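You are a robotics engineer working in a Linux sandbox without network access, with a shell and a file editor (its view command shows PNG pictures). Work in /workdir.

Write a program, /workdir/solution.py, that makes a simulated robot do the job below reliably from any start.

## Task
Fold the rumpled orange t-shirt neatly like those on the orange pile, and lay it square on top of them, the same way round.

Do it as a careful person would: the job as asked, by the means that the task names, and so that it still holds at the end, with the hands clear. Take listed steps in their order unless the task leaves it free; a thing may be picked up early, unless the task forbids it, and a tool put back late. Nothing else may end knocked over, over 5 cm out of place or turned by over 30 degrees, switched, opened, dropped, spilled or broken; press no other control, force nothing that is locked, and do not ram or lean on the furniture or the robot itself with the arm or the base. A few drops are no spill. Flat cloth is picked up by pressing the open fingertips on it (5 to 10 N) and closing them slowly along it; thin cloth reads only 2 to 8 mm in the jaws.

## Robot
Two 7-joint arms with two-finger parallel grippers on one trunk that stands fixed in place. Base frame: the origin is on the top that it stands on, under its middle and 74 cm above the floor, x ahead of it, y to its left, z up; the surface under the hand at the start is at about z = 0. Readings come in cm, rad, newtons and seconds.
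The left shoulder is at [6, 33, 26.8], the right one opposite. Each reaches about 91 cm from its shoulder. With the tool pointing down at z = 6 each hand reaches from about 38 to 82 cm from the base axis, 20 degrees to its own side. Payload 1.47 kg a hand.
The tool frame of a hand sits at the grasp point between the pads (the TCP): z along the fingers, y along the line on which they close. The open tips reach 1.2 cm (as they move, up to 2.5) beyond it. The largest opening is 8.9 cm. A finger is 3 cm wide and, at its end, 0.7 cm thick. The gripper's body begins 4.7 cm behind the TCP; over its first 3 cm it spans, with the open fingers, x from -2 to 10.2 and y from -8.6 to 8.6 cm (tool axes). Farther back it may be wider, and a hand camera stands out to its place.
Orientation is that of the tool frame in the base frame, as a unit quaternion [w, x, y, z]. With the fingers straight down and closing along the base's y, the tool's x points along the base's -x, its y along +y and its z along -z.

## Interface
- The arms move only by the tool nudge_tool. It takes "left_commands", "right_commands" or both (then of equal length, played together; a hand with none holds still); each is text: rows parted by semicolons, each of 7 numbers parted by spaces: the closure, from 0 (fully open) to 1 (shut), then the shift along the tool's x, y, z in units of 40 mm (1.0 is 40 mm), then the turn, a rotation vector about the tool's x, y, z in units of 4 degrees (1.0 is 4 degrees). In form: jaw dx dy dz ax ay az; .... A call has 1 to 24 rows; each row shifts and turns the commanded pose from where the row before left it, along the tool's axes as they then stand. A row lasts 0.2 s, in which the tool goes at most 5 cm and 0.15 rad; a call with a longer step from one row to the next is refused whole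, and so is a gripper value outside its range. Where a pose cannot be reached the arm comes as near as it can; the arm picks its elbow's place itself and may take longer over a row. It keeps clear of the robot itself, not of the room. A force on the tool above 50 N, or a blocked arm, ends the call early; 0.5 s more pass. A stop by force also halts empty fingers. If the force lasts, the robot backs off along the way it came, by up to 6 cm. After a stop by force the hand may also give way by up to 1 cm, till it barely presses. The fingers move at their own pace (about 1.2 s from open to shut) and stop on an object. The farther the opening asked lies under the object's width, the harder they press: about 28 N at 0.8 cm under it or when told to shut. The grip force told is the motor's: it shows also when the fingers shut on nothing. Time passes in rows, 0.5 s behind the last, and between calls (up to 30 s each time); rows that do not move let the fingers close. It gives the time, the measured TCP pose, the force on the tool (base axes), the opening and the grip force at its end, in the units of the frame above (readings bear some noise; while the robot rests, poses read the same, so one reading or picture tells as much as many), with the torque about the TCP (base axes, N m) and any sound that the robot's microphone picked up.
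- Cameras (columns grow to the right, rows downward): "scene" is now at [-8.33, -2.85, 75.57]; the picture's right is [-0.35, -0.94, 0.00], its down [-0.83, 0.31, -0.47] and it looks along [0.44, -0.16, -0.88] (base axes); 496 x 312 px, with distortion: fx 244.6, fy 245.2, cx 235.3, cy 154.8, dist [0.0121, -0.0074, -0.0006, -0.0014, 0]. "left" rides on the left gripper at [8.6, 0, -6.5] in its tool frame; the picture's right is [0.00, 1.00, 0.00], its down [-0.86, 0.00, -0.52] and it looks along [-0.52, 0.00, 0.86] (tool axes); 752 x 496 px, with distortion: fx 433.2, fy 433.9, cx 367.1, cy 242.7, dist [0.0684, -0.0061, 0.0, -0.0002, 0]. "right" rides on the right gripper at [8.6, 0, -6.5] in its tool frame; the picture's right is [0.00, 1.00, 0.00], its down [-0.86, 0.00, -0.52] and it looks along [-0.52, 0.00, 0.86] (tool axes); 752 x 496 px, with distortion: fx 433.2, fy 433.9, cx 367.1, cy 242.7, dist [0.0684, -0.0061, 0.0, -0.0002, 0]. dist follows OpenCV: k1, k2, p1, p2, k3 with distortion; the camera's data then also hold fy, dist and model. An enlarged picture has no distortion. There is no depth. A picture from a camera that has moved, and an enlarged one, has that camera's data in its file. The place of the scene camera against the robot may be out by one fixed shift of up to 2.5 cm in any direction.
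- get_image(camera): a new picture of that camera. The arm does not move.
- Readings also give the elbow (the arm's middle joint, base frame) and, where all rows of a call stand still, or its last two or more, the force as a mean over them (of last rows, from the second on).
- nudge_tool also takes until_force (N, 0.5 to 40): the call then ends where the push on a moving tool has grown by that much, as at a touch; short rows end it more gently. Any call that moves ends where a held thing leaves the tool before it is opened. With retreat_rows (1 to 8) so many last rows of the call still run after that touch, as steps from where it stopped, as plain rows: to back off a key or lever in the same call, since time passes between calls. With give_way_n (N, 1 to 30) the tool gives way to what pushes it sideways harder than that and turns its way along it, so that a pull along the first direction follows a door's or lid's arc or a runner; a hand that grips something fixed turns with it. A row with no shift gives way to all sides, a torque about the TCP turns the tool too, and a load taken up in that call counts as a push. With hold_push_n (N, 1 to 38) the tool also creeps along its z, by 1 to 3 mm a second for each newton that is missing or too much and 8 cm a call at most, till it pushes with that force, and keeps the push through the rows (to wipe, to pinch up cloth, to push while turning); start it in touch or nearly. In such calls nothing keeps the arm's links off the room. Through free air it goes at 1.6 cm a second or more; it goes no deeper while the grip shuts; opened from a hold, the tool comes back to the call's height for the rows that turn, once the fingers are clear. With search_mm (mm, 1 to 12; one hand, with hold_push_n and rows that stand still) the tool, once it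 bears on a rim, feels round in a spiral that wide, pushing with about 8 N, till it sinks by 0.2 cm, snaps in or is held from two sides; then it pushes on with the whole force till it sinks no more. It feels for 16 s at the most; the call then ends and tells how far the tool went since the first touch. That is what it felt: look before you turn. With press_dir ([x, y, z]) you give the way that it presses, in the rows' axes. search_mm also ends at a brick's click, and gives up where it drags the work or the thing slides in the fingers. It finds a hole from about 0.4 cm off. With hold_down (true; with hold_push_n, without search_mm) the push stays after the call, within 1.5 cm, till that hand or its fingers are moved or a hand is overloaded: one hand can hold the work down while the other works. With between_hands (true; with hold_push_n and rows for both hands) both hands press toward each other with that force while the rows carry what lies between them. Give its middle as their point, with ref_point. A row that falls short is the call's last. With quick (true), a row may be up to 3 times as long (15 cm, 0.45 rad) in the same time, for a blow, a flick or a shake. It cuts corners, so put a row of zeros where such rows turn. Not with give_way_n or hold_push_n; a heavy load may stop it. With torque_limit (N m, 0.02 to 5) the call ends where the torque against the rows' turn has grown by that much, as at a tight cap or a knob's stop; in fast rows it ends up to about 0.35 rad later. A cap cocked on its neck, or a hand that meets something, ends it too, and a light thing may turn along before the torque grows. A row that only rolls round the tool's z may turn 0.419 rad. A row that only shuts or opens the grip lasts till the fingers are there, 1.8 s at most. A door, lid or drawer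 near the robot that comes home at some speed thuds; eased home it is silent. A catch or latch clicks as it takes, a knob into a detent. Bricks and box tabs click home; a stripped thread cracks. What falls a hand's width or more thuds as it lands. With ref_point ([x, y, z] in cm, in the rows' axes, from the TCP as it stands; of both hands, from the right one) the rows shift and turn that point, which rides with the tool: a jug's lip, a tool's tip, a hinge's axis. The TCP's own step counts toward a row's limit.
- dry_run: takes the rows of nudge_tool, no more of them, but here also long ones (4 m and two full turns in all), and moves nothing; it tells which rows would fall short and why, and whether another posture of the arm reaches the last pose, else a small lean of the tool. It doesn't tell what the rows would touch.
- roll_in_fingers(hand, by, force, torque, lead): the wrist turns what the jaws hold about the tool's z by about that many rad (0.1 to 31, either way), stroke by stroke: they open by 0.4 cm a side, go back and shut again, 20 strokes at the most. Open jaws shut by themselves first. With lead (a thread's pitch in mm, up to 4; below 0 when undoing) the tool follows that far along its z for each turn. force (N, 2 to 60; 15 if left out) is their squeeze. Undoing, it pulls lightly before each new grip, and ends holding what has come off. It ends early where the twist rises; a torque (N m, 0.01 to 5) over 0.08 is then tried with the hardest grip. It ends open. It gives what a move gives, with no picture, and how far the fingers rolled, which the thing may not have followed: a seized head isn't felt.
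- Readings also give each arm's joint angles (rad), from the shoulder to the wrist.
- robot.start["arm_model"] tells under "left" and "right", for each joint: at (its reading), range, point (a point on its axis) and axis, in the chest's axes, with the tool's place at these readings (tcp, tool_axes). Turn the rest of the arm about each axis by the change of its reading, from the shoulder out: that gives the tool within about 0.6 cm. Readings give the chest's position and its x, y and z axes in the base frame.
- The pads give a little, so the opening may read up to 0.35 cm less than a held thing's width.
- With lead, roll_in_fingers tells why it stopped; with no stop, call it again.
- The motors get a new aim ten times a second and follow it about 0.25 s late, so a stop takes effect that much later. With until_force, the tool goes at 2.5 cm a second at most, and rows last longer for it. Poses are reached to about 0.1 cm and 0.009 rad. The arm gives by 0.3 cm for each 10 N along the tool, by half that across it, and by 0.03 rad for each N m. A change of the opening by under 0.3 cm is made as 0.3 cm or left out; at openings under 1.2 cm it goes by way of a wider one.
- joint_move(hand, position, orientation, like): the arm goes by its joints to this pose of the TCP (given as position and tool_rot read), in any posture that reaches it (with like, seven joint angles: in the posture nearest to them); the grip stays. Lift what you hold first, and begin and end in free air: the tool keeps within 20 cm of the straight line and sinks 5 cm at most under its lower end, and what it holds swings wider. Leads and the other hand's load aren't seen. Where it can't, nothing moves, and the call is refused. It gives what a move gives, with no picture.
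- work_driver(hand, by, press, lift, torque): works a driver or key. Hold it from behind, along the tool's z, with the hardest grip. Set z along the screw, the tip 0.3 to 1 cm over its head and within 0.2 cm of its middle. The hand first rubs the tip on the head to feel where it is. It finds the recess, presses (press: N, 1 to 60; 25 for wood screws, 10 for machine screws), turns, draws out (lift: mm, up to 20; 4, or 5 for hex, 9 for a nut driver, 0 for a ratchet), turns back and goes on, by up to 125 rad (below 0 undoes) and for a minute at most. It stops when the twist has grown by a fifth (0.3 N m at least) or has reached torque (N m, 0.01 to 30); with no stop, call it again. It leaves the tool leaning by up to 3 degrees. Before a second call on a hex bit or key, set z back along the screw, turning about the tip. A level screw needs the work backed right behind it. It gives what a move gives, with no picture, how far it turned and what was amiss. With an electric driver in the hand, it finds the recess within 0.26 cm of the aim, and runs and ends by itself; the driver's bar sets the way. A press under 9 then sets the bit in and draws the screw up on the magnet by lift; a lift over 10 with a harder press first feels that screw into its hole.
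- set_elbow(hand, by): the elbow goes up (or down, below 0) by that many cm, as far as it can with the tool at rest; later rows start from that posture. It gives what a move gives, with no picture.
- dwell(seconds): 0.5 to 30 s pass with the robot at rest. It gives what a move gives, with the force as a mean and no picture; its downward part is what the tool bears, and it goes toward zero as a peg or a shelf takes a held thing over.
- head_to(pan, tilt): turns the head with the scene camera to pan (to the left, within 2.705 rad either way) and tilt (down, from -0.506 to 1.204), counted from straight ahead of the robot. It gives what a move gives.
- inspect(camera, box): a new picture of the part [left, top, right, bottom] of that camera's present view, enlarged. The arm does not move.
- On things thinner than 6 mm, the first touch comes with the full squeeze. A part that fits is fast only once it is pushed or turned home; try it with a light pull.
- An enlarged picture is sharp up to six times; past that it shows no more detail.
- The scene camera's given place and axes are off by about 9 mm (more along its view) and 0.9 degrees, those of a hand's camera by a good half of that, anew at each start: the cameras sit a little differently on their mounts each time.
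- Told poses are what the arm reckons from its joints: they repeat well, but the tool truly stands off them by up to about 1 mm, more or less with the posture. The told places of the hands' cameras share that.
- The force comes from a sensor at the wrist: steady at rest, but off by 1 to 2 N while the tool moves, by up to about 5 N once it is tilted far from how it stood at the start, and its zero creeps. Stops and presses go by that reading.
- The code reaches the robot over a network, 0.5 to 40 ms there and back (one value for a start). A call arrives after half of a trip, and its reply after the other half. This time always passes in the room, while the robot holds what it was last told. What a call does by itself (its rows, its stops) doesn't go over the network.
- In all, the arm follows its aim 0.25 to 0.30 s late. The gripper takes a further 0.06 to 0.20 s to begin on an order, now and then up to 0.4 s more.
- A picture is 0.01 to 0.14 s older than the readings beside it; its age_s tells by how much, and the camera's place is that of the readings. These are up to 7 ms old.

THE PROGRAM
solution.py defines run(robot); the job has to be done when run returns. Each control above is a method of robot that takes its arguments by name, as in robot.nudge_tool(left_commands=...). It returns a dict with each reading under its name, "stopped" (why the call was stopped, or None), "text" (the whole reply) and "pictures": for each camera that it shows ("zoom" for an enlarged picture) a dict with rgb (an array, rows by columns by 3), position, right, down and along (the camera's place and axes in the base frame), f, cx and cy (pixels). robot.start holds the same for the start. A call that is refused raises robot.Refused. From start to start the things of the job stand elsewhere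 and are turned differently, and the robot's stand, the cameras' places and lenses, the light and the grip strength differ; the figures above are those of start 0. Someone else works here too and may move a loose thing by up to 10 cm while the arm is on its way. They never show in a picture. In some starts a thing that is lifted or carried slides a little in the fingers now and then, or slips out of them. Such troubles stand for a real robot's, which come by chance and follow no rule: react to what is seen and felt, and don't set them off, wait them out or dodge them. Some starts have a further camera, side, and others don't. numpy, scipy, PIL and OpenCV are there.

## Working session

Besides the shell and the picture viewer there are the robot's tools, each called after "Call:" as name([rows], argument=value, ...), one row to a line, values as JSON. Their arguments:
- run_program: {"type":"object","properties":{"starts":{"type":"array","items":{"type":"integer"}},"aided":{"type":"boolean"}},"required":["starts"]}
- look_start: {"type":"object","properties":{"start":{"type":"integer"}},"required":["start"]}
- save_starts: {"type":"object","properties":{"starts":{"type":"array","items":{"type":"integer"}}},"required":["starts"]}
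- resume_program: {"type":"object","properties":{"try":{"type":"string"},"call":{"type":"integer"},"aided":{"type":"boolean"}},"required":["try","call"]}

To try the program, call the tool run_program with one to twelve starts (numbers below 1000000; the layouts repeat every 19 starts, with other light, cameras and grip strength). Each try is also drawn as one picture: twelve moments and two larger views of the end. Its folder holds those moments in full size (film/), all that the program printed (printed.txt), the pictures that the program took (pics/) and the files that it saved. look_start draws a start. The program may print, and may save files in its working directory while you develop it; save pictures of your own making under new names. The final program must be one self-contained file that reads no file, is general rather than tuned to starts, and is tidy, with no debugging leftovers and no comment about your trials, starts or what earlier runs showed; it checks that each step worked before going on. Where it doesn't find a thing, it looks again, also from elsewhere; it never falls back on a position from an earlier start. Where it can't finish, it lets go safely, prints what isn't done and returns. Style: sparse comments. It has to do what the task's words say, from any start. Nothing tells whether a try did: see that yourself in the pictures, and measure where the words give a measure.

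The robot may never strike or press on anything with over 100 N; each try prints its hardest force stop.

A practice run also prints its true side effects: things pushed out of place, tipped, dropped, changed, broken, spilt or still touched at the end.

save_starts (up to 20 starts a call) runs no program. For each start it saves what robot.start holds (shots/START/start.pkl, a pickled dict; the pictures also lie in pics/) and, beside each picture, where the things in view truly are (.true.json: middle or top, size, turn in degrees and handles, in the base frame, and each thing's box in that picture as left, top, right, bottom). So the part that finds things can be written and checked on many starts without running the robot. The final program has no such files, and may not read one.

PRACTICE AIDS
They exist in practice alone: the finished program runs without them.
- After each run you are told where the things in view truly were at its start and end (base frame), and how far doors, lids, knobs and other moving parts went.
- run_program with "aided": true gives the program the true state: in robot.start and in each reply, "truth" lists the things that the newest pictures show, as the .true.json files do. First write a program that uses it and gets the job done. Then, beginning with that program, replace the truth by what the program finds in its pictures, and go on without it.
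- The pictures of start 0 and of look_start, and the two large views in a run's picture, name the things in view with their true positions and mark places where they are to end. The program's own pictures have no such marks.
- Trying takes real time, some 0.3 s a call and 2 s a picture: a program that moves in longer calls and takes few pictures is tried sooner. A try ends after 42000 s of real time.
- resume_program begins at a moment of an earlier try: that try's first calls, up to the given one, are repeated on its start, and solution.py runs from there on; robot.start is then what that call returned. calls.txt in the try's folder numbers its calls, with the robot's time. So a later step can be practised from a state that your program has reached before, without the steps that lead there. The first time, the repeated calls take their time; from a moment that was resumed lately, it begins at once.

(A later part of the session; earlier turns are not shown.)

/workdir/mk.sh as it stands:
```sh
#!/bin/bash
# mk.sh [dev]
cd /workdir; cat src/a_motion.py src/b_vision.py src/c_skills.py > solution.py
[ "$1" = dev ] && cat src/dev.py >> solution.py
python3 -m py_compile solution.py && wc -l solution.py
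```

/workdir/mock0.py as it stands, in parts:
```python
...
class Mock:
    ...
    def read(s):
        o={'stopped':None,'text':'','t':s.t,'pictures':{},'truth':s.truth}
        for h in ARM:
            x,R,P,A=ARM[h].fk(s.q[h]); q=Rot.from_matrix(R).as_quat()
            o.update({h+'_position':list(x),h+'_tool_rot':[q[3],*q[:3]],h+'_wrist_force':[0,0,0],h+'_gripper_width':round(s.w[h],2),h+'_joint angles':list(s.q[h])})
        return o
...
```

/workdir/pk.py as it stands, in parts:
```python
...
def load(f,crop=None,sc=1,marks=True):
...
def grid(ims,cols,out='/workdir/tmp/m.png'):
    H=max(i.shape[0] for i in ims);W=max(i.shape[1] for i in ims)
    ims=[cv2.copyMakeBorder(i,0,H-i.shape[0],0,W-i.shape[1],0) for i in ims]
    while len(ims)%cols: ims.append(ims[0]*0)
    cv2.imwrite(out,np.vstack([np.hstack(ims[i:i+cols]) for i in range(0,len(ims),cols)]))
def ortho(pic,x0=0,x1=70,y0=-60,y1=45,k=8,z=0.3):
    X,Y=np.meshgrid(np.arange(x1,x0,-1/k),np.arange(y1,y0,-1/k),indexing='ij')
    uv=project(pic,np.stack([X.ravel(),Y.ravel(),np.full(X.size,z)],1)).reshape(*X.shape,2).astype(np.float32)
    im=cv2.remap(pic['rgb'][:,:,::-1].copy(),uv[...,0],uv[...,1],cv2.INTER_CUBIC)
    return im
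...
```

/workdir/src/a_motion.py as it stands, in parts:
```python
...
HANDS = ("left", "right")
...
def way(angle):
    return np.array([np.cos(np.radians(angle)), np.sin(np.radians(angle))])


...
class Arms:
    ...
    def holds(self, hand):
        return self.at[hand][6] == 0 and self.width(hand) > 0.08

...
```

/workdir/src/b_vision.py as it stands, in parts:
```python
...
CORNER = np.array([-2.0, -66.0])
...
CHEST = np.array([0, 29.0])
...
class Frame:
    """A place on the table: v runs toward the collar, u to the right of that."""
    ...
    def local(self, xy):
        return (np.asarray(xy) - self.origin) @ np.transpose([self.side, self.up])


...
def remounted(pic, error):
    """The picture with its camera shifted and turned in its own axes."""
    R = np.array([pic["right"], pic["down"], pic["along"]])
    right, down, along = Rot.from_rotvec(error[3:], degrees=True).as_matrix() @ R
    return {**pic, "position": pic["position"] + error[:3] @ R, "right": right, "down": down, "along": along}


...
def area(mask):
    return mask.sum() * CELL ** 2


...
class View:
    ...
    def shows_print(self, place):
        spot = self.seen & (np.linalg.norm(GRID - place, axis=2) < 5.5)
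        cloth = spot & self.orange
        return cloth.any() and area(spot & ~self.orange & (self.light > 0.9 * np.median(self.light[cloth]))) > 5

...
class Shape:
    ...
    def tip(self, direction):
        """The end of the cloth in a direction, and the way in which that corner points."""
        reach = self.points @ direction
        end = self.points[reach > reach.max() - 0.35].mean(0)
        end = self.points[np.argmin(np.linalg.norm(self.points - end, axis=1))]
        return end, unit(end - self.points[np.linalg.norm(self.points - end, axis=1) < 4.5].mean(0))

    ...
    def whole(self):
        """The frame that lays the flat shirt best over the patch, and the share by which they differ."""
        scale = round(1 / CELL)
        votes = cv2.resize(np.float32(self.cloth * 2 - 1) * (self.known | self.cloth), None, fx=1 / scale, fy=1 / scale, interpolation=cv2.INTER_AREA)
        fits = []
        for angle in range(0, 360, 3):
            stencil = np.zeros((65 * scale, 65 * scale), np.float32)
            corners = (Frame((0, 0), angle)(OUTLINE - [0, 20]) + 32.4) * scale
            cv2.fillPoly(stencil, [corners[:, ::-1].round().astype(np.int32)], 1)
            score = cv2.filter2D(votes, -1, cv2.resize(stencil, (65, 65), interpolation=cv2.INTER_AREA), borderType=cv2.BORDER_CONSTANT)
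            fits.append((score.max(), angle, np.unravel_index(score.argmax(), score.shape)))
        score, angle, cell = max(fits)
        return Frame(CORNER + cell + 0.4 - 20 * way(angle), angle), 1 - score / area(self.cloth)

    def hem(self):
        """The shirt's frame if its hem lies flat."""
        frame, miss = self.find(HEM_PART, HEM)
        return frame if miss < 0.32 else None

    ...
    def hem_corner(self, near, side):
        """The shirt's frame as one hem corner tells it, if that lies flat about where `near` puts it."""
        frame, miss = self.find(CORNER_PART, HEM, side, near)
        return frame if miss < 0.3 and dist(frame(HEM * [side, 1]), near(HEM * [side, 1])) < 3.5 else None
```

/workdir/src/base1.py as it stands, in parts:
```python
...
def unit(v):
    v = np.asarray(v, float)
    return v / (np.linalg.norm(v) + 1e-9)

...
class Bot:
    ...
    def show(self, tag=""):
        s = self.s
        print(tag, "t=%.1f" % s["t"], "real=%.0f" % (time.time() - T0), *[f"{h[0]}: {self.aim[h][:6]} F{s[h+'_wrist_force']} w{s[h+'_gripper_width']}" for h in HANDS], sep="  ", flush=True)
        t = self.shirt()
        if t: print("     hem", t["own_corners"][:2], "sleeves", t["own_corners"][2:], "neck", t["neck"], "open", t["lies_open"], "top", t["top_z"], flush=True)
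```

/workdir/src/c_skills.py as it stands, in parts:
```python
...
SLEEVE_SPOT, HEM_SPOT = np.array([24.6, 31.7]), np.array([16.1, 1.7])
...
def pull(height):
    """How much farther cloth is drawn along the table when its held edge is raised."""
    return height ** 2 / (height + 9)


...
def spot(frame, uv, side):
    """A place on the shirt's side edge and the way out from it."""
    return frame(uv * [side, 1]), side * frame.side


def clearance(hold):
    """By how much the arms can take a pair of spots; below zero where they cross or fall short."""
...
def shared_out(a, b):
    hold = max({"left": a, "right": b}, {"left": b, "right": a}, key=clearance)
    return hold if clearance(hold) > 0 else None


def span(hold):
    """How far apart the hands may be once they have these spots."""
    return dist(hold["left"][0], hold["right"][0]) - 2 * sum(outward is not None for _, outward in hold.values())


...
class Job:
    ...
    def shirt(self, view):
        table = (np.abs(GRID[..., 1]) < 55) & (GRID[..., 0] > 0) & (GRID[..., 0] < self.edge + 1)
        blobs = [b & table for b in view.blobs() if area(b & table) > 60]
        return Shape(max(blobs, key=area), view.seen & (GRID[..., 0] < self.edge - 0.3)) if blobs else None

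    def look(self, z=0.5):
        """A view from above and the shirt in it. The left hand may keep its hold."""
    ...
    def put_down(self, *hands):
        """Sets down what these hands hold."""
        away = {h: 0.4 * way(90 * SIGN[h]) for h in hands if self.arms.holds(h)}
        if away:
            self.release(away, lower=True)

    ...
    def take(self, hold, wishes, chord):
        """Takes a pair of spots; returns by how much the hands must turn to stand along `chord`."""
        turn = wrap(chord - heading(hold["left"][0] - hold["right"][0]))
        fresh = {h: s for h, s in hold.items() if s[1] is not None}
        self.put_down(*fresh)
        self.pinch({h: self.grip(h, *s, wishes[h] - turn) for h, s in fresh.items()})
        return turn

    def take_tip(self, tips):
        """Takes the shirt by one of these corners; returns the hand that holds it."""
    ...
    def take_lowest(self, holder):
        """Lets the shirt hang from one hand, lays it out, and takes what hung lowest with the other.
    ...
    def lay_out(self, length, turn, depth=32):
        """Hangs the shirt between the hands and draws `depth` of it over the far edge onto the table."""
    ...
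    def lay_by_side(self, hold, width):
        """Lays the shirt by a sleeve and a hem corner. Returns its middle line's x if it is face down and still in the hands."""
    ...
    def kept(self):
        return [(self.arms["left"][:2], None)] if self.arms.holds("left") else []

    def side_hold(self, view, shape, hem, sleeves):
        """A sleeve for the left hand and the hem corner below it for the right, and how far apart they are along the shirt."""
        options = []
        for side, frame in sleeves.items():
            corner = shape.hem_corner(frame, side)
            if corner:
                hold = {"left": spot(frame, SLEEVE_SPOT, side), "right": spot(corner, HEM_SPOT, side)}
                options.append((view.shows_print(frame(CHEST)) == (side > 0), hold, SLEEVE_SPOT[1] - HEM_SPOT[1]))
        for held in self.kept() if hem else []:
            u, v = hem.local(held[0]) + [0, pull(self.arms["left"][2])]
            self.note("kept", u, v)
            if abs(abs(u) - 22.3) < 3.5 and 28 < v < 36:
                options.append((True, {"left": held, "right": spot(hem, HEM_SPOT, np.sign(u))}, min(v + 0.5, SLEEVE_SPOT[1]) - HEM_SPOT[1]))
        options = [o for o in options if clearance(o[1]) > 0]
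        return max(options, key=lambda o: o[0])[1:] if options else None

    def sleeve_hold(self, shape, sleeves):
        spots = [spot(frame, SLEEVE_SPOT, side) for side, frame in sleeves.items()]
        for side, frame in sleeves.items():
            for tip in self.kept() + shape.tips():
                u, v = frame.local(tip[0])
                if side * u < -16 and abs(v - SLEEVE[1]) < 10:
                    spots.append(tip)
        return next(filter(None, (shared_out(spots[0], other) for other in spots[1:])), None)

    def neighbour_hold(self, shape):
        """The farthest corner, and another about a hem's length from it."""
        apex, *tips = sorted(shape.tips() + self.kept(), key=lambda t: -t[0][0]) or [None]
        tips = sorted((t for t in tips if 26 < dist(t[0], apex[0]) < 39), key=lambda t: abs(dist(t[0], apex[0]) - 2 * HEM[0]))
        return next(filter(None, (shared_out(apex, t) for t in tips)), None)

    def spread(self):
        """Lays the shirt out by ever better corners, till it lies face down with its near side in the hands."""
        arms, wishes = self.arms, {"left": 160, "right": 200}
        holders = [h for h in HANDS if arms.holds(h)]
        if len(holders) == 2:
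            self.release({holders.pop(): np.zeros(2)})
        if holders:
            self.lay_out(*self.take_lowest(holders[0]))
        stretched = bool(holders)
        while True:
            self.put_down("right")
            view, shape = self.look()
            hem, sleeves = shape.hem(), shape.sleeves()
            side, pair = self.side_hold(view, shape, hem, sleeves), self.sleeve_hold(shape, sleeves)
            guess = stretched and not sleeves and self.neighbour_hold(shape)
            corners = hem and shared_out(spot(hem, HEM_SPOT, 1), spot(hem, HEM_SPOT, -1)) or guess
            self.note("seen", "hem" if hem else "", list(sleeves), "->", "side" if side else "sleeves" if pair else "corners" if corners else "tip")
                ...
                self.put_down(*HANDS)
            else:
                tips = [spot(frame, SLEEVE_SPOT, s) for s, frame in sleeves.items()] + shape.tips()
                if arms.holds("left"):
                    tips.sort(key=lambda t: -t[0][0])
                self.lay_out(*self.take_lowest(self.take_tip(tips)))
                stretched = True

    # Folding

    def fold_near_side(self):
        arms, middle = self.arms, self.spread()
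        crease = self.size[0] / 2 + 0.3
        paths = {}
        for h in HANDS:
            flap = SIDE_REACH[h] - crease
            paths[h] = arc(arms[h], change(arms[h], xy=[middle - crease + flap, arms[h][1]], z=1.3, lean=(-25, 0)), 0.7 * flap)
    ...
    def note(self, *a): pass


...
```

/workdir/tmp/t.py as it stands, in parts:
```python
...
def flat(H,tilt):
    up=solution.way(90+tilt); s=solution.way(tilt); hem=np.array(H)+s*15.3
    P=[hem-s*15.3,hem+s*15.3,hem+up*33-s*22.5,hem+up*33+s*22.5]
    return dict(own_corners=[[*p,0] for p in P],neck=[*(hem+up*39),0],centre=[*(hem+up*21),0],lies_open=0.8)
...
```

View /workdir/tmp/m.png

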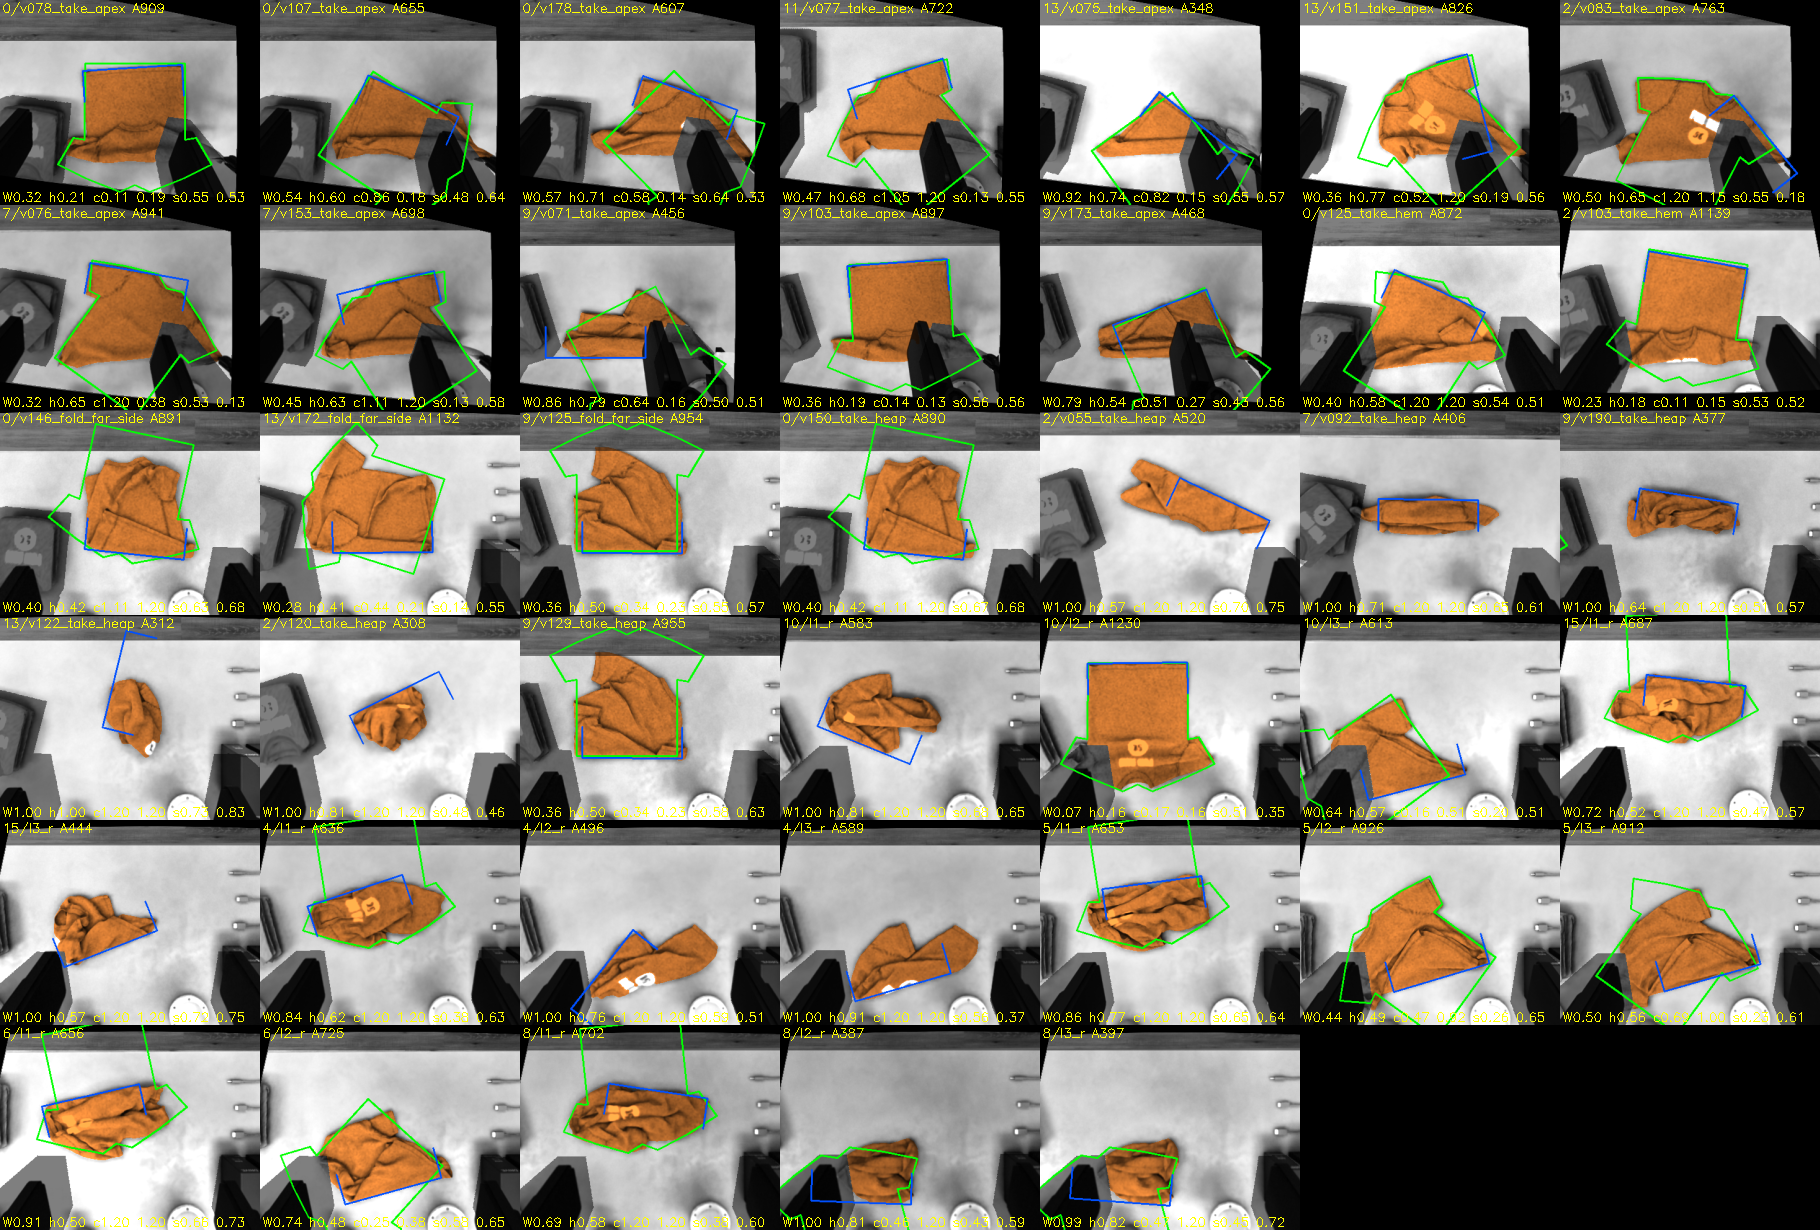

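```bash
cd /workdir && python3 - <<'EOF'
p='src/b_vision.py'; s=open(p).read()
s=s.replace('''        """The frame that lays the flat shirt best over the patch, and the share by which they differ."""''','''        """The shirt's frame if nearly all of it lies flat."""''')
s=s.replace('''        return Frame(CORNER + cell + 0.4 - 20 * way(angle), angle), 1 - score / area(self.cloth)
''','''        return Frame(CORNER + cell + 0.4 - 20 * way(angle), angle) if score > 0.77 * area(self.cloth) else None
''')
s=s.replace("return frame if miss < 0.32 else None","return frame if miss < 0.37 else None")
open(p,'w').write(s)
p='src/c_skills.py'; s=open(p).read()
a=s.index("    def side_hold("); b=s.index("    def sleeve_hold(")
s=s[:a]+'''    def side_hold(self, view, shape, hem, sleeves, turned):
        """A sleeve for the left hand and the hem corner below it for the right, and how far apart they are along the shirt.

        One side turns the shirt face down, the other face up. With no sleeve flat, the second smooths the first one's sleeve."""
        options, whole = [], shape.whole()
        for side in (1, -1):
            frame = sleeves.get(side, whole)
            corner = frame and shape.hem_corner(whole or frame, side)
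            if corner:
                face_down = view.shows_print(frame(CHEST)) == (side > 0)
                sleeve = spot(frame, SLEEVE_SPOT, side) if side in sleeves else shape.tip(unit(side * frame.side + 0.5 * frame.up))
                rank = 2 * (turned or side in sleeves) if face_down else 1
                options.append((rank, {"left": sleeve, "right": spot(corner, HEM_SPOT, side)}, SLEEVE_SPOT[1] - HEM_SPOT[1]))
        frame = hem or whole
        for held in self.kept() if frame else []:
            u, v = frame.local(held[0]) + [0, pull(self.arms["left"][2])]
            corner = shape.hem_corner(frame, int(np.sign(u))) or hem
            self.note("kept", u, v)
            if corner and abs(abs(u) - 22.3) < 4.5 and 25 < v < 37:
                options.append((3, {"left": held, "right": spot(corner, HEM_SPOT, np.sign(u))}, np.clip(v + 1, 28, SLEEVE_SPOT[1]) - HEM_SPOT[1]))
        self.note("options", bool(whole), [(o[0], round(clearance(o[1]))) for o in options])
        options = [o for o in options if clearance(o[1]) > 0]
        return max(options, key=lambda o: o[0])[1:] if options else None

'''+s[b:]
a=s.index("        stretched = bool(holders)"); b=s.index("    # Folding")
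s=s[:a]+'''        last = "tip" if holders else None
        while True:
            self.put_down("right")
            view, shape = self.look()
            hem, sleeves = shape.hem(), shape.sleeves()
            side, pair = self.side_hold(view, shape, hem, sleeves, last == "side"), self.sleeve_hold(shape, sleeves)
            corners = hem and shared_out(spot(hem, HEM_SPOT, 1), spot(hem, HEM_SPOT, -1))
            guess = last == "tip" and not sleeves and self.neighbour_hold(shape)
            last = "side" if side else "sleeves" if pair and last != "sleeves" else "hem" if corners and last != "hem" else "guess" if guess else "tip"
            self.note("seen", "hem" if hem else "", list(sleeves), "->", last)
            if last == "side":
                middle = self.lay_by_side(*side)
                if middle:
                    return middle
            elif last == "sleeves":
                self.lay_out(np.clip(span(pair), 43, 45.3), self.take(pair, wishes, 90))
            elif last == "tip":
                tips = [spot(frame, SLEEVE_SPOT, s) for s, frame in sleeves.items()] + shape.tips()
                if arms.holds("left"):
                    tips.sort(key=lambda t: -t[0][0])
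                self.lay_out(*self.take_lowest(self.take_tip(tips)))
            else:
                hold = guess if last == "guess" else corners
                self.lay_out(span(hold), self.take(hold, wishes, 90), 37)
                self.put_down(*HANDS)

'''+s[b:]
open(p,'w').write(s)
EOF
./mk.sh dev; cd sim; (TAG=b timeout 400 python3 go.py 0 > ../tmp/g0.txt 2>&1 & TAG=b timeout 400 python3 go.py 7 > ../tmp/g7.txt 2>&1; wait); cat ../tmp/g0.txt | cut -c1-130 | head -70; echo;  cat ../tmp/g7.txt | cut -c1-130 | head -70
```

```text
1079 solution.py
  t=17 options False []
  t=17 seen  [] -> tip
t=26 take_tip right - (14,19 w0.51) x6179
t=32 take_lowest FAIL - (14,19 w0.51) x3403
t=32 fold_near_side FAIL - (14,19 w0.51) x3403
  t=32 SETBACK the shirt did not unfold
  t=37 options False []
  t=37 seen  [] -> tip
t=45 take_tip right - (-22,32 w0.40) x7840
t=58 take_lowest (15,1 w0.34) (-22,32 w0.40) x5654
t=64 lay_out (15,1 w0.34) (-22,32 w0.40) x2943
  t=69 options False []
  t=69 seen  [] -> guess
t=74 take -65.73 (15,1 w0.34) (24,32 w0.34) x3557
t=80 lay_out (15,1 w0.34) (24,32 w0.34) x696
  t=84 options False []
  t=84 seen  [] -> tip
t=93 take_tip left (14,1 w0.38) - x946
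t=104 take_lowest (14,1 w0.38) (-24,32 w0.34) x6742
t=110 lay_out (14,1 w0.38) (-24,32 w0.34) x3386
  t=114 options False []
  t=114 seen  [-1] -> sleeves
t=122 take 33.9 (24,32 w0.34) (-22,32 w0.34) x3694
t=128 lay_out (24,32 w0.34) (-22,32 w0.34) x1431
  t=132 options False []
  t=132 seen  [] -> tip
t=143 take_tip right - (-14,1 w0.34) x1956
t=155 take_lowest (23,33 w0.34) (-14,1 w0.34) x3735
t=161 lay_out (23,33 w0.34) (-14,1 w0.34) x1597
  t=167 options False []
  t=167 seen  [] -> guess
t=174 take -38.95 (8,36 w0.37) (-23,32 w0.34) x4064
t=180 lay_out (8,36 w0.37) (-23,32 w0.34) x880
  t=183 options False [[  2 -16]]
  t=183 seen hem [-1] -> hem
t=189 take 82.05 (14,1 w0.34) (13,34 w0.77) x1730
t=195 lay_out (14,1 w0.34) (13,34 w0.77) x1181
  t=199 options False [[  1 -16]]
  t=199 seen hem [-1] -> tip
t=208 take_tip right - (14,1 w0.34) x1692
t=220 take_lowest (-23,33 w0.34) (14,1 w0.34) x3759
t=226 lay_out (-23,33 w0.34) (14,1 w0.34) x2658
  t=230 options False []
  t=230 seen  [1] -> sleeves
t=235 take -41.21 (-23,33 w0.34) (24,31 w0.34) x3657
t=241 lay_out (-23,33 w0.34) (24,31 w0.34) x1213
  t=246 kept 21.56 32.0
  t=246 options False [[3 3]]
  t=246 seen hem [] -> side
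t=251 take -78.81 (-23,33 w0.34) (-15,2 w0.34) x1951
t=260 lay_by_side - - x1910
  t=263 options False []
  t=263 seen hem [] -> hem
t=268 take 1.59 (14,33 w0.52) (14,1 w0.34) x2435
t=274 lay_out (14,33 w0.52) (14,1 w0.34) x888
  t=278 options False []
  t=278 seen hem [] -> tip
t=286 take_tip left (-22,32 w0.36) - x2870
t=297 take_lowest (-22,32 w0.36) (15,1 w0.34) x6092
t=303 lay_out (-22,32 w0.36) (15,1 w0.34) x3834
  t=307 options False []
  t=307 seen  [1] -> sleeves
t=312 take -50.65 (-22,32 w0.36) (23,31 w0.34) x4005
t=318 lay_out (-22,32 w0.36) (23,31 w0.34) x1298
  t=322 options False []
  t=322 seen  [] -> tip
t=333 take_tip right - (-14,1 w0.34) x2134
t=345 take_lowest (23,32 w0.34) (-14,1 w0.34) x2934
t=351 lay_out (23,32 w0.34) (-14,1 w0.34) x3345
  t=355 options False []

  t=17 options False []
  t=17 seen  [] -> tip
t=25 take_tip right - (19,26 w0.34) x8545
t=37 take_lowest (-20,19 spread w0.34) (19,26 w0.34) x5063
t=43 lay_out (-20,19 spread w0.34) (19,26 w0.34) x7632
  t=46 options False []
  t=46 seen  [] -> guess
t=51 take -42.22 (-20,19 spread w0.34) (14,1 w0.34) x7757
t=58 lay_out (-20,19 spread w0.34) (14,1 w0.34) x4092
   ! t=59.5 SIGN             [-12. -47.  46.] [ 24. -34.  16.] [ 0.5 -1.  -0.5  2.8 -0.4  1.5 -0.3]
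  t=61 options False []
  t=61 seen  [] -> tip
t=69 take_tip right - (-19,17 spread w0.46) x4090
t=82 take_lowest (23,32 w0.34) (-19,17 spread w0.46) x3972
t=88 lay_out (23,32 w0.34) (-19,17 spread w0.46) x6771
  t=91 options False []
  t=91 seen  [] -> guess
t=96 take -43.12 (23,32 w0.34) (14,1 w0.34) x7394
t=103 lay_out (23,32 w0.34) (14,1 w0.34) x264
  t=108 options True [[ 0  3]
 [ 1 -1]]
  t=108 seen  [-1] -> side
t=113 take 24.91 (-17,32 spread w0.36) (-14,1 w0.34) x834
t=122 lay_by_side - - x848
  t=124 options True [[ 2 14]]
  t=124 seen  [1] -> side
t=131 take 4.96 (23,31 w0.34) (14,1 w0.34) x991
t=138 lay_by_side 35.0 (23,31 w0.34) (14,1 w0.34) x388
t=142 fold_near_side - - x2383
  t=146 near fold [ 33.4 -37.2] 89.15 0.32 [-7.5 -7.2] -7.81 0.18 40.45
t=156 fold_far_side - - x4038
  t=158 folded [ 35.4 -17.1] 89.34 [18.4 39.9] 0.93
   ! t=164.1 ARMS near         0.7 25 26 [ 43. -31.  11.   5.] [ 36. -36.  10.   3.]
t=170 fold_hem - - x9316
  t=176 folded [36.3 -8.4] 91.04 [21.  22.2] 0.85
t=190 stack - - x6159
RESULT 7 {'ok': False, 'edges': [2.4, 8.0, 0.7, 7.3], 'size': [21.2, 18.3], 'neck': [-7.2, 10.1], 'over': 10, 'fill': 0.8, 'top': 
```

Call:
run_program(starts=[0,2,7,9,13,14], aided=true)

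```text
start 0: the program ran to its end; ended at 562 s after 426 calls; force stops 0; side effects: none; picture: runs/011_start0/film.png
truly, at the start (base frame, cm): orange t-shirt middle [31.9, -7.7, 2.6], its own corners (two of the hem, then the upper outer ends) [[30.3, -6.7, 0.1], [32.5, -13.0, 0.1], [34.0, -16.9, 0.5], [26.8, 0.8, 0.1]], the middle of its top edge [29.8, -19.0, 0.1], 24% lying open; green plug middle [47.1, -58.7, 0.5], turned 0.0 degrees; blue plug middle [38.6, -60.9, 0.5], turned 0.0 degrees; folded orange t-shirt middle [24.9, 16.7, 5.2], turned 84.0 degrees; folded orange t-shirt middle [24.7, 17.8, 3.1], turned 85.0 degrees; folded orange t-shirt middle [24.1, 17.5, 1.0], turned 82.0 degrees
truly, at the end (base frame, cm): orange t-shirt middle [22.6, 18.4, 7.3], its own corners (two of the hem, then the upper outer ends) [[19.1, 8.4, 6.4], [22.3, 23.1, 7.3], [19.3, 20.5, 6.3], [19.2, 15.5, 6.3]], the middle of its top edge [10.0, 18.1, 6.2], 34% lying open; folded orange t-shirt middle [25.3, 17.6, 5.2], turned 82.0 degrees; folded orange t-shirt middle [25.0, 18.5, 3.1], turned 84.0 degrees; folded orange t-shirt middle [24.4, 18.1, 1.0], turned 82.0 degrees

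start 2: the program ran to its end; ended at 203 s after 159 calls; force stops 0; side effects: none; picture: runs/011_start2/film.png
truly, at the start (base frame, cm): orange t-shirt middle [35.4, -19.3, 2.6], its own corners (two of the hem, then the upper outer ends) [[33.6, -19.0, 0.1], [37.9, -24.1, 0.1], [40.6, -27.3, 0.5], [27.7, -13.2, 0.1]], the middle of its top edge [37.4, -30.7, 0.1], 24% lying open; folded orange t-shirt middle [35.3, 20.6, 5.2], turned 107.0 degrees; folded orange t-shirt middle [34.7, 21.1, 3.1], turned 108.0 degrees; folded orange t-shirt middle [34.3, 20.1, 1.0], turned 105.0 degrees; grey plug middle [35.0, -59.9, 0.6], turned 0.0 degrees; blue plug middle [43.6, -60.9, 0.5], turned 0.0 degrees; green plug middle [52.1, -58.7, 0.5], turned 0.0 degrees
truly, at the end (base frame, cm): orange t-shirt middle [33.1, 20.5, 7.4], its own corners (two of the hem, then the upper outer ends) [[34.5, 13.9, 6.8], [30.4, 26.8, 7.2], [29.0, 20.1, 6.4], [31.1, 17.9, 6.3]], the middle of its top edge [20.3, 16.0, 8.3], 34% lying open; folded orange t-shirt middle [35.7, 20.7, 5.2], turned 107.0 degrees; folded orange t-shirt middle [35.1, 21.3, 3.1], turned 108.0 degrees; folded orange t-shirt middle [34.7, 20.3, 1.0], turned 106.0 degrees

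start 7: the program ran to its end; ended at 157 s after 125 calls; force stops 0; side effects: none; picture: runs/011_start7/film.png
truly, at the start (base frame, cm): orange t-shirt middle [44.5, -19.7, 2.6], its own corners (two of the hem, then the upper outer ends) [[43.1, -18.4, 0.1], [43.9, -25.1, 0.1], [44.5, -29.3, 0.5], [41.4, -10.4, 0.1]], the middle of its top edge [39.9, -30.3, 0.1], 24% lying open; folded orange t-shirt middle [35.1, 19.3, 5.2], turned 77.0 degrees; folded orange t-shirt middle [35.0, 20.6, 3.1], turned 78.0 degrees; folded orange t-shirt middle [34.3, 20.0, 1.0], turned 76.0 degrees
truly, at the end (base frame, cm): orange t-shirt middle [33.9, 19.9, 7.7], its own corners (two of the hem, then the upper outer ends) [[29.2, 14.7, 7.3], [34.0, 23.7, 7.6], [28.0, 20.6, 8.1], [26.1, 20.5, 7.4]], the middle of its top edge [22.2, 22.3, 8.4], 31% lying open; folded orange t-shirt middle [35.1, 19.3, 5.2], turned 77.0 degrees; folded orange t-shirt middle [35.0, 20.6, 3.1], turned 78.0 degrees; folded orange t-shirt middle [34.3, 20.0, 1.0], turned 76.0 degrees

start 9: the program ran to its end; ended at 589 s after 447 calls; force stops 0; side effects: none; picture: runs/011_start9/film.png
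truly, at the start (base frame, cm): orange t-shirt middle [29.0, -10.4, 2.6], its own corners (two of the hem, then the upper outer ends) [[27.1, -10.4, 0.1], [32.5, -14.5, 0.1], [35.8, -17.0, 0.5], [20.1, -6.1, 0.1]], the middle of its top edge [33.4, -21.1, 0.1], 24% lying open; folded orange t-shirt middle [32.5, 28.2, 5.2], turned 105.0 degrees; folded orange t-shirt middle [31.5, 27.7, 1.0], turned 104.0 degrees
truly, at the end (base frame, cm): orange t-shirt middle [34.6, -7.7, 0.5], its own corners (two of the hem, then the upper outer ends) [[46.4, -31.1, 0.2], [27.8, -28.0, 0.6], [35.7, 4.8, 1.1], [55.8, 1.5, 0.1]], the middle of its top edge [33.1, 11.9, 0.2], 78% lying open; folded orange t-shirt middle [32.5, 28.2, 5.2], turned 105.0 degrees; folded orange t-shirt middle [31.9, 28.6, 3.1], turned 106.0 degrees; folded orange t-shirt middle [31.5, 27.7, 1.0], turned 104.0 degrees

start 13: the program ran to its end; ended at 368 s after 282 calls; force stops 0; side effects: none; picture: runs/011_start13/film.png
truly, at the start (base frame, cm): orange t-shirt middle [30.8, 1.0, 2.6], its own corners (two of the hem, then the upper outer ends) [[29.0, 1.5, 0.1], [33.0, -3.9, 0.1], [35.5, -7.2, 0.5], [23.5, 7.7, 0.1]], the middle of its top edge [32.0, -10.4, 0.1], 24% lying open; folded orange t-shirt middle [32.1, 26.1, 5.2], turned 74.0 degrees; folded orange t-shirt middle [32.1, 27.3, 3.1], turned 75.0 degrees; folded orange t-shirt middle [31.4, 26.6, 1.0], turned 72.0 degrees; green plug middle [52.1, -48.7, 0.5], turned 0.0 degrees
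truly, at the end (base frame, cm): orange t-shirt middle [31.9, 26.1, 7.6], its own corners (two of the hem, then the upper outer ends) [[21.9, 18.4, 5.7], [29.2, 34.6, 7.2], [26.0, 25.8, 8.5], [27.1, 26.5, 7.9]], the middle of its top edge [20.6, 28.9, 5.1], 32% lying open; folded orange t-shirt middle [32.2, 26.1, 5.2], turned 74.0 degrees; folded orange t-shirt middle [32.1, 27.3, 3.1], turned 75.0 degrees; folded orange t-shirt middle [31.4, 26.6, 1.0], turned 73.0 degrees

start 14: the program ran to its end; ended at 212 s after 169 calls; force stops 0; side effects: none; picture: runs/011_start14/film.png
truly, at the start (base frame, cm): orange t-shirt middle [18.7, -12.9, 2.6], its own corners (two of the hem, then the upper outer ends) [[17.0, -12.3, 0.1], [20.5, -18.0, 0.1], [22.7, -21.5, 0.5], [12.0, -5.7, 0.1]], the middle of its top edge [19.0, -24.4, 0.1], 24% lying open; folded orange t-shirt middle [28.4, 18.4, 5.2], turned 89.0 degrees; folded orange t-shirt middle [27.9, 19.0, 3.1], turned 90.0 degrees; green plug middle [37.1, -63.7, 0.5], turned 0.0 degrees; folded orange t-shirt middle [27.5, 18.6, 1.0], turned 88.0 degrees
truly, at the end (base frame, cm): orange t-shirt middle [26.2, 17.2, 6.6], its own corners (two of the hem, then the upper outer ends) [[22.2, 9.5, 7.1], [27.9, 23.0, 7.9], [25.7, 24.6, 6.3], [21.3, -2.2, 0.4]], the middle of its top edge [17.1, 13.8, 6.3], 38% lying open; folded orange t-shirt middle [28.5, 18.4, 5.2], turned 89.0 degrees; folded orange t-shirt middle [28.0, 19.1, 3.1], turned 90.0 degrees; folded orange t-shirt middle [27.5, 18.7, 1.0], turned 88.0 degrees
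```

```bash
cd /workdir; for s in 7 2 14; do echo "== $s"; grep -v "^   #" runs/011_start$s/log.txt | sed 's/ hem \[\[.*//' | cut -c1-150 | grep -v TRUTH; tail -12 runs/011_start$s/log.txt | grep -o "r=[0-9]*" | tail -1; done
```

```text
== 7
survey ->  t=18
NOTE options False []
NOTE seen  [] -> tip
take_tip -> right t=32
take_lowest ->  t=44
lay_out ->  t=51
NOTE options False []
NOTE seen  [-1] -> sleeves
take -> 38.92 t=66
lay_out ->  t=73
NOTE kept 23.07 32.11
NOTE options False [[3 4]]
NOTE seen hem [] -> side
take -> -72.91 t=84
lay_by_side -> 35.0 t=92
fold_near_side ->  t=98
NOTE near fold [ 34.2 -36. ] 86.5 0.5 [-9.4 -8.4] -9.59 -0.13 37.92
fold_far_side ->  t=111
NOTE folded [ 34.1 -16.6] 90.0 [19. 38.] 0.9
fold_hem ->  t=126
NOTE folded [34.9 -7.4] 97.13 [19.3 22.2] 0.87
stack ->  t=149
 {'name': 'folded orange t-shirt', 'centre': [35.1, 19.3, 5.2], 'size': [18.9, 22.9, 2.1], 'yaw': 77.0, 'tilt': 0, 'foot_top_z': [4.2, 6.2]}
 {'name': 'folded orange t-shirt', 'centre': [35.0, 20.6, 3.1], 'size': [18.9, 22.9, 2.1], 'yaw': 78.0, 'tilt': 0, 'foot_top_z': [1.8, 4.3]}
 {'name': 'folded orange t-shirt', 'centre': [34.3, 20.0, 1.0], 'size': [18.9, 22.9, 2.1], 'yaw': 76.0, 'tilt': 0, 'foot_top_z': [-0.2, 2.2]}]
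r=2438
== 2
survey ->  t=18
NOTE options False []
NOTE seen  [] -> tip
take_tip -> right t=32
take_lowest ->  t=45
lay_out ->  t=52
NOTE options False []
NOTE seen  [] -> guess
take -> -62.92 t=66
lay_out ->  t=72
NOTE options False []
NOTE seen  [1] -> tip
take_tip -> right t=92
take_lowest ->  t=106
lay_out ->  t=113
NOTE kept 21.95 31.03
NOTE options False [[3 3]]
NOTE seen hem [] -> side
take -> -78.08 t=127
lay_by_side -> 35.0 t=136
fold_near_side ->  t=142
NOTE near fold [ 34.2 -34.2] 85.58 0.53 [-9.3 -8.3] -9.54 -0.69 35.86
fold_far_side ->  t=158
NOTE folded [ 34.2 -16. ] 92.2 [18.6 36.9] 0.9
fold_hem ->  t=173
NOTE folded [34.2 -8.2] 93.12 [19.1 22.4] 0.86
stack ->  t=195
 {'name': 'folded orange t-shirt', 'centre': [35.7, 20.7, 5.2], 'size': [18.9, 22.9, 2.1], 'yaw': 107.0, 'tilt': 0, 'foot_top_z': [4.2, 6.2]}
 {'name': 'folded orange t-shirt', 'centre': [35.1, 21.3, 3.1], 'size': [18.9, 22.9, 2.1], 'yaw': 108.0, 'tilt': 0, 'foot_top_z': [1.8, 4.3]}
 {'name': 'folded orange t-shirt', 'centre': [34.7, 20.3, 1.0], 'size': [18.9, 22.9, 2.1], 'yaw': 106.0, 'tilt': 0, 'foot_top_z': [-0.2, 2.2]}]
r=3041
== 14
survey ->  t=18
NOTE options False []
NOTE seen  [] -> tip
take_tip -> left t=32
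take_lowest -> FAIL t=35
fold_near_side -> FAIL t=35
NOTE SETBACK the shirt slipped from a hand
NOTE options False []
NOTE seen  [] -> tip
take_tip -> right t=46
take_lowest ->  t=59
lay_out ->  t=66
NOTE options False []
NOTE seen  [] -> tip
take_tip -> left t=84
take_lowest -> FAIL t=86
fold_near_side -> FAIL t=86
NOTE SETBACK stopped in row 9 (left hand): the arm was blocked (hand on the other arm); the commanded pose is now the measured one
take_lowest ->  t=97
lay_out ->  t=102
NOTE options False []
NOTE seen  [-1] -> sleeves
take -> 26.72 t=118
lay_out ->  t=125
NOTE kept 19.71 33.31
NOTE options True [[3 1]]
NOTE seen hem [] -> side
take -> -76.55 t=136
lay_by_side -> 29.0 t=146
fold_near_side ->  t=150
NOTE near fold [ 28.1 -35.5] 82.7 0.42 [-9.5 -9.9] -10.24 -0.23 36.95
fold_far_side ->  t=163
NOTE folded [ 37. -18.] 84.49 [21.7 36.6] 0.92
fold_hem ->  t=180
NOTE folded [ 37.7 -10.6] 90.0 [21.4 20.8] 0.91
stack ->  t=200
 {'name': 'folded orange t-shirt', 'centre': [28.5, 18.4, 5.2], 'size': [18.9, 22.9, 2.1], 'yaw': 89.0, 'tilt': 0, 'foot_top_z': [4.2, 6.2]}
 {'name': 'folded orange t-shirt', 'centre': [28.0, 19.1, 3.1], 'size': [18.9, 22.9, 2.1], 'yaw': 90.0, 'tilt': 0, 'foot_top_z': [1.8, 4.3]}
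 {'name': 'folded orange t-shirt', 'centre': [27.5, 18.7, 1.0], 'size': [18.9, 22.9, 2.1], 'yaw': 88.0, 'tilt': 0, 'foot_top_z': [-0.2, 2.2]}]
r=2977
```

View /workdir/runs/011_start7/film.png

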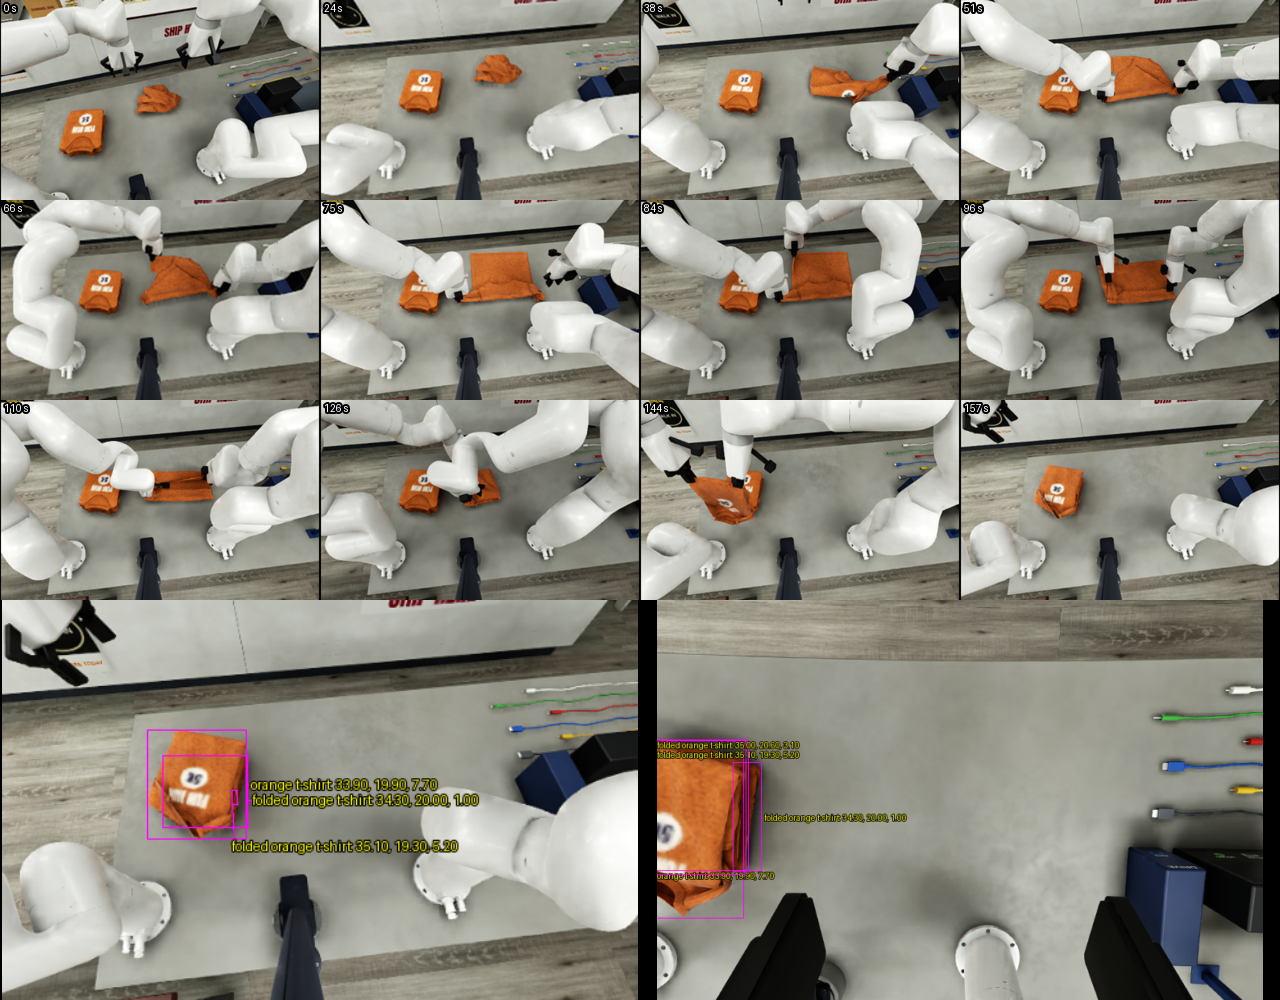

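```bash
cd /workdir && cat > ov.py <<'EOF'
"""ov.py run_prefix cols scale start[:from[:to]] ... : ortho views of all non-survey pictures"""
import sys,glob,pickle,cv2,numpy as np,pk,lib
r,cols,k=sys.argv[1],int(sys.argv[2]),float(sys.argv[3]); ims=[]
for a in sys.argv[4:]:
    p=a.split(':'); lo=int(p[1]) if len(p)>1 else 23; hi=int(p[2]) if len(p)>2 else 9999
    for f in sorted(glob.glob(f'/workdir/runs/{r}_start{p[0]}/v*.pkl')):
        n=int(f.split('/v')[-1][:3])
        if 'survey' in f or not lo<=n<=hi or 'take_lowest' in f: continue
        d=pickle.load(open(f,'rb')); j=d['job']; pic=lib.remounted(d['pic'],j['mount'][d['hand']])
        onpile=d['hand']=='left' and ('stack' in f or 'end' in f or 'check' in f)
        if 'end' in f and not onpile or ('stack' in f and onpile and len(p)<4): continue
        if onpile:
            o=j['pile'][0]; x0,x1,y0,y1=o[0]-20,o[0]+20,o[1]-24.4,o[1]+24.4; kk=k*54/40; z=7.5
        else: x0,x1,y0,y1=10,64,-48,18; kk=k; z=0.6
        im=pk.ortho(pic,x0,x1,y0,y1,kk,z); px=lambda p:(int((y1-p[1])*kk),int((x1-p[0])*kk))
        for x in range(-20,80,10):
            for y in range(-70,60,10): cv2.drawMarker(im,px((x,y)),(255,255,255),cv2.MARKER_CROSS,4,1)
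        t=next((t for t in d.get('truth') or [] if t['name']=='orange t-shirt'),None)
        if t:
            for q,c in zip(t['own_corners']+[t['neck']],[(255,0,0),(255,0,0),(0,255,0),(0,255,0),(255,255,0)]): cv2.circle(im,px(q),3,c,1)
        if onpile:
            F=lib.Frame(*j['pile']); cv2.polylines(im,[np.array([px(F(j['size']/2*s)) for s in [(1,1),(1,-1),(-1,-1),(-1,1)]])],True,(255,0,255),1)
        cv2.putText(im,f.split('start')[-1][:-4],(4,14),0,0.5,(0,255,255),1); ims.append(im)
pk.grid(ims,cols)
EOF
python3 ov.py 011 4 7 7
```

```text
(no output)
```

View /workdir/tmp/m.png

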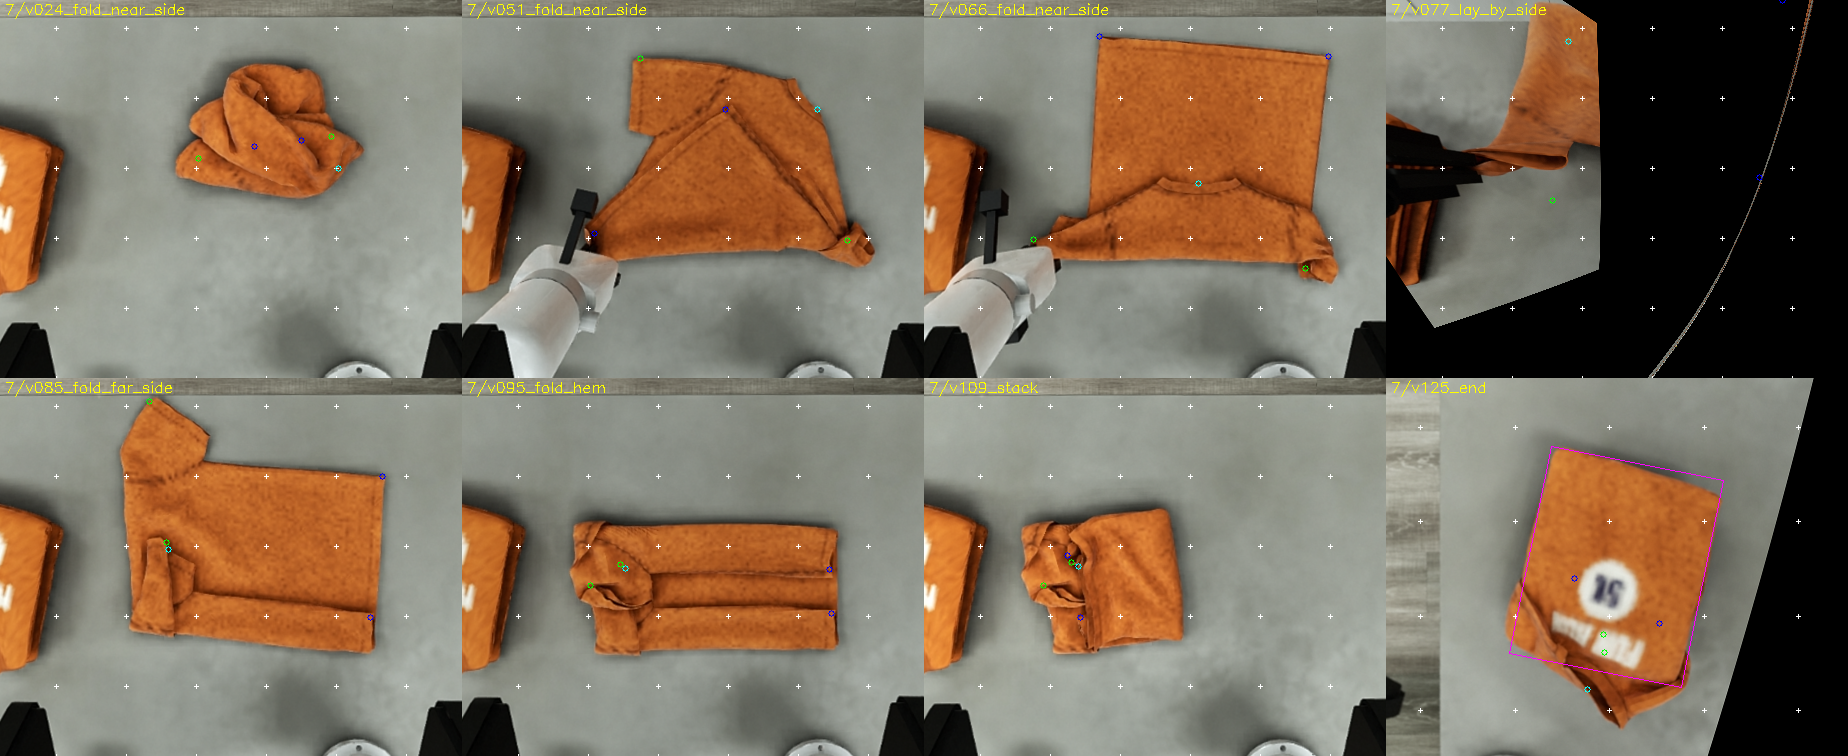

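```bash
cd /workdir && python3 ov.py 011 5 5.6 2 14
```

```text
(no output)
```

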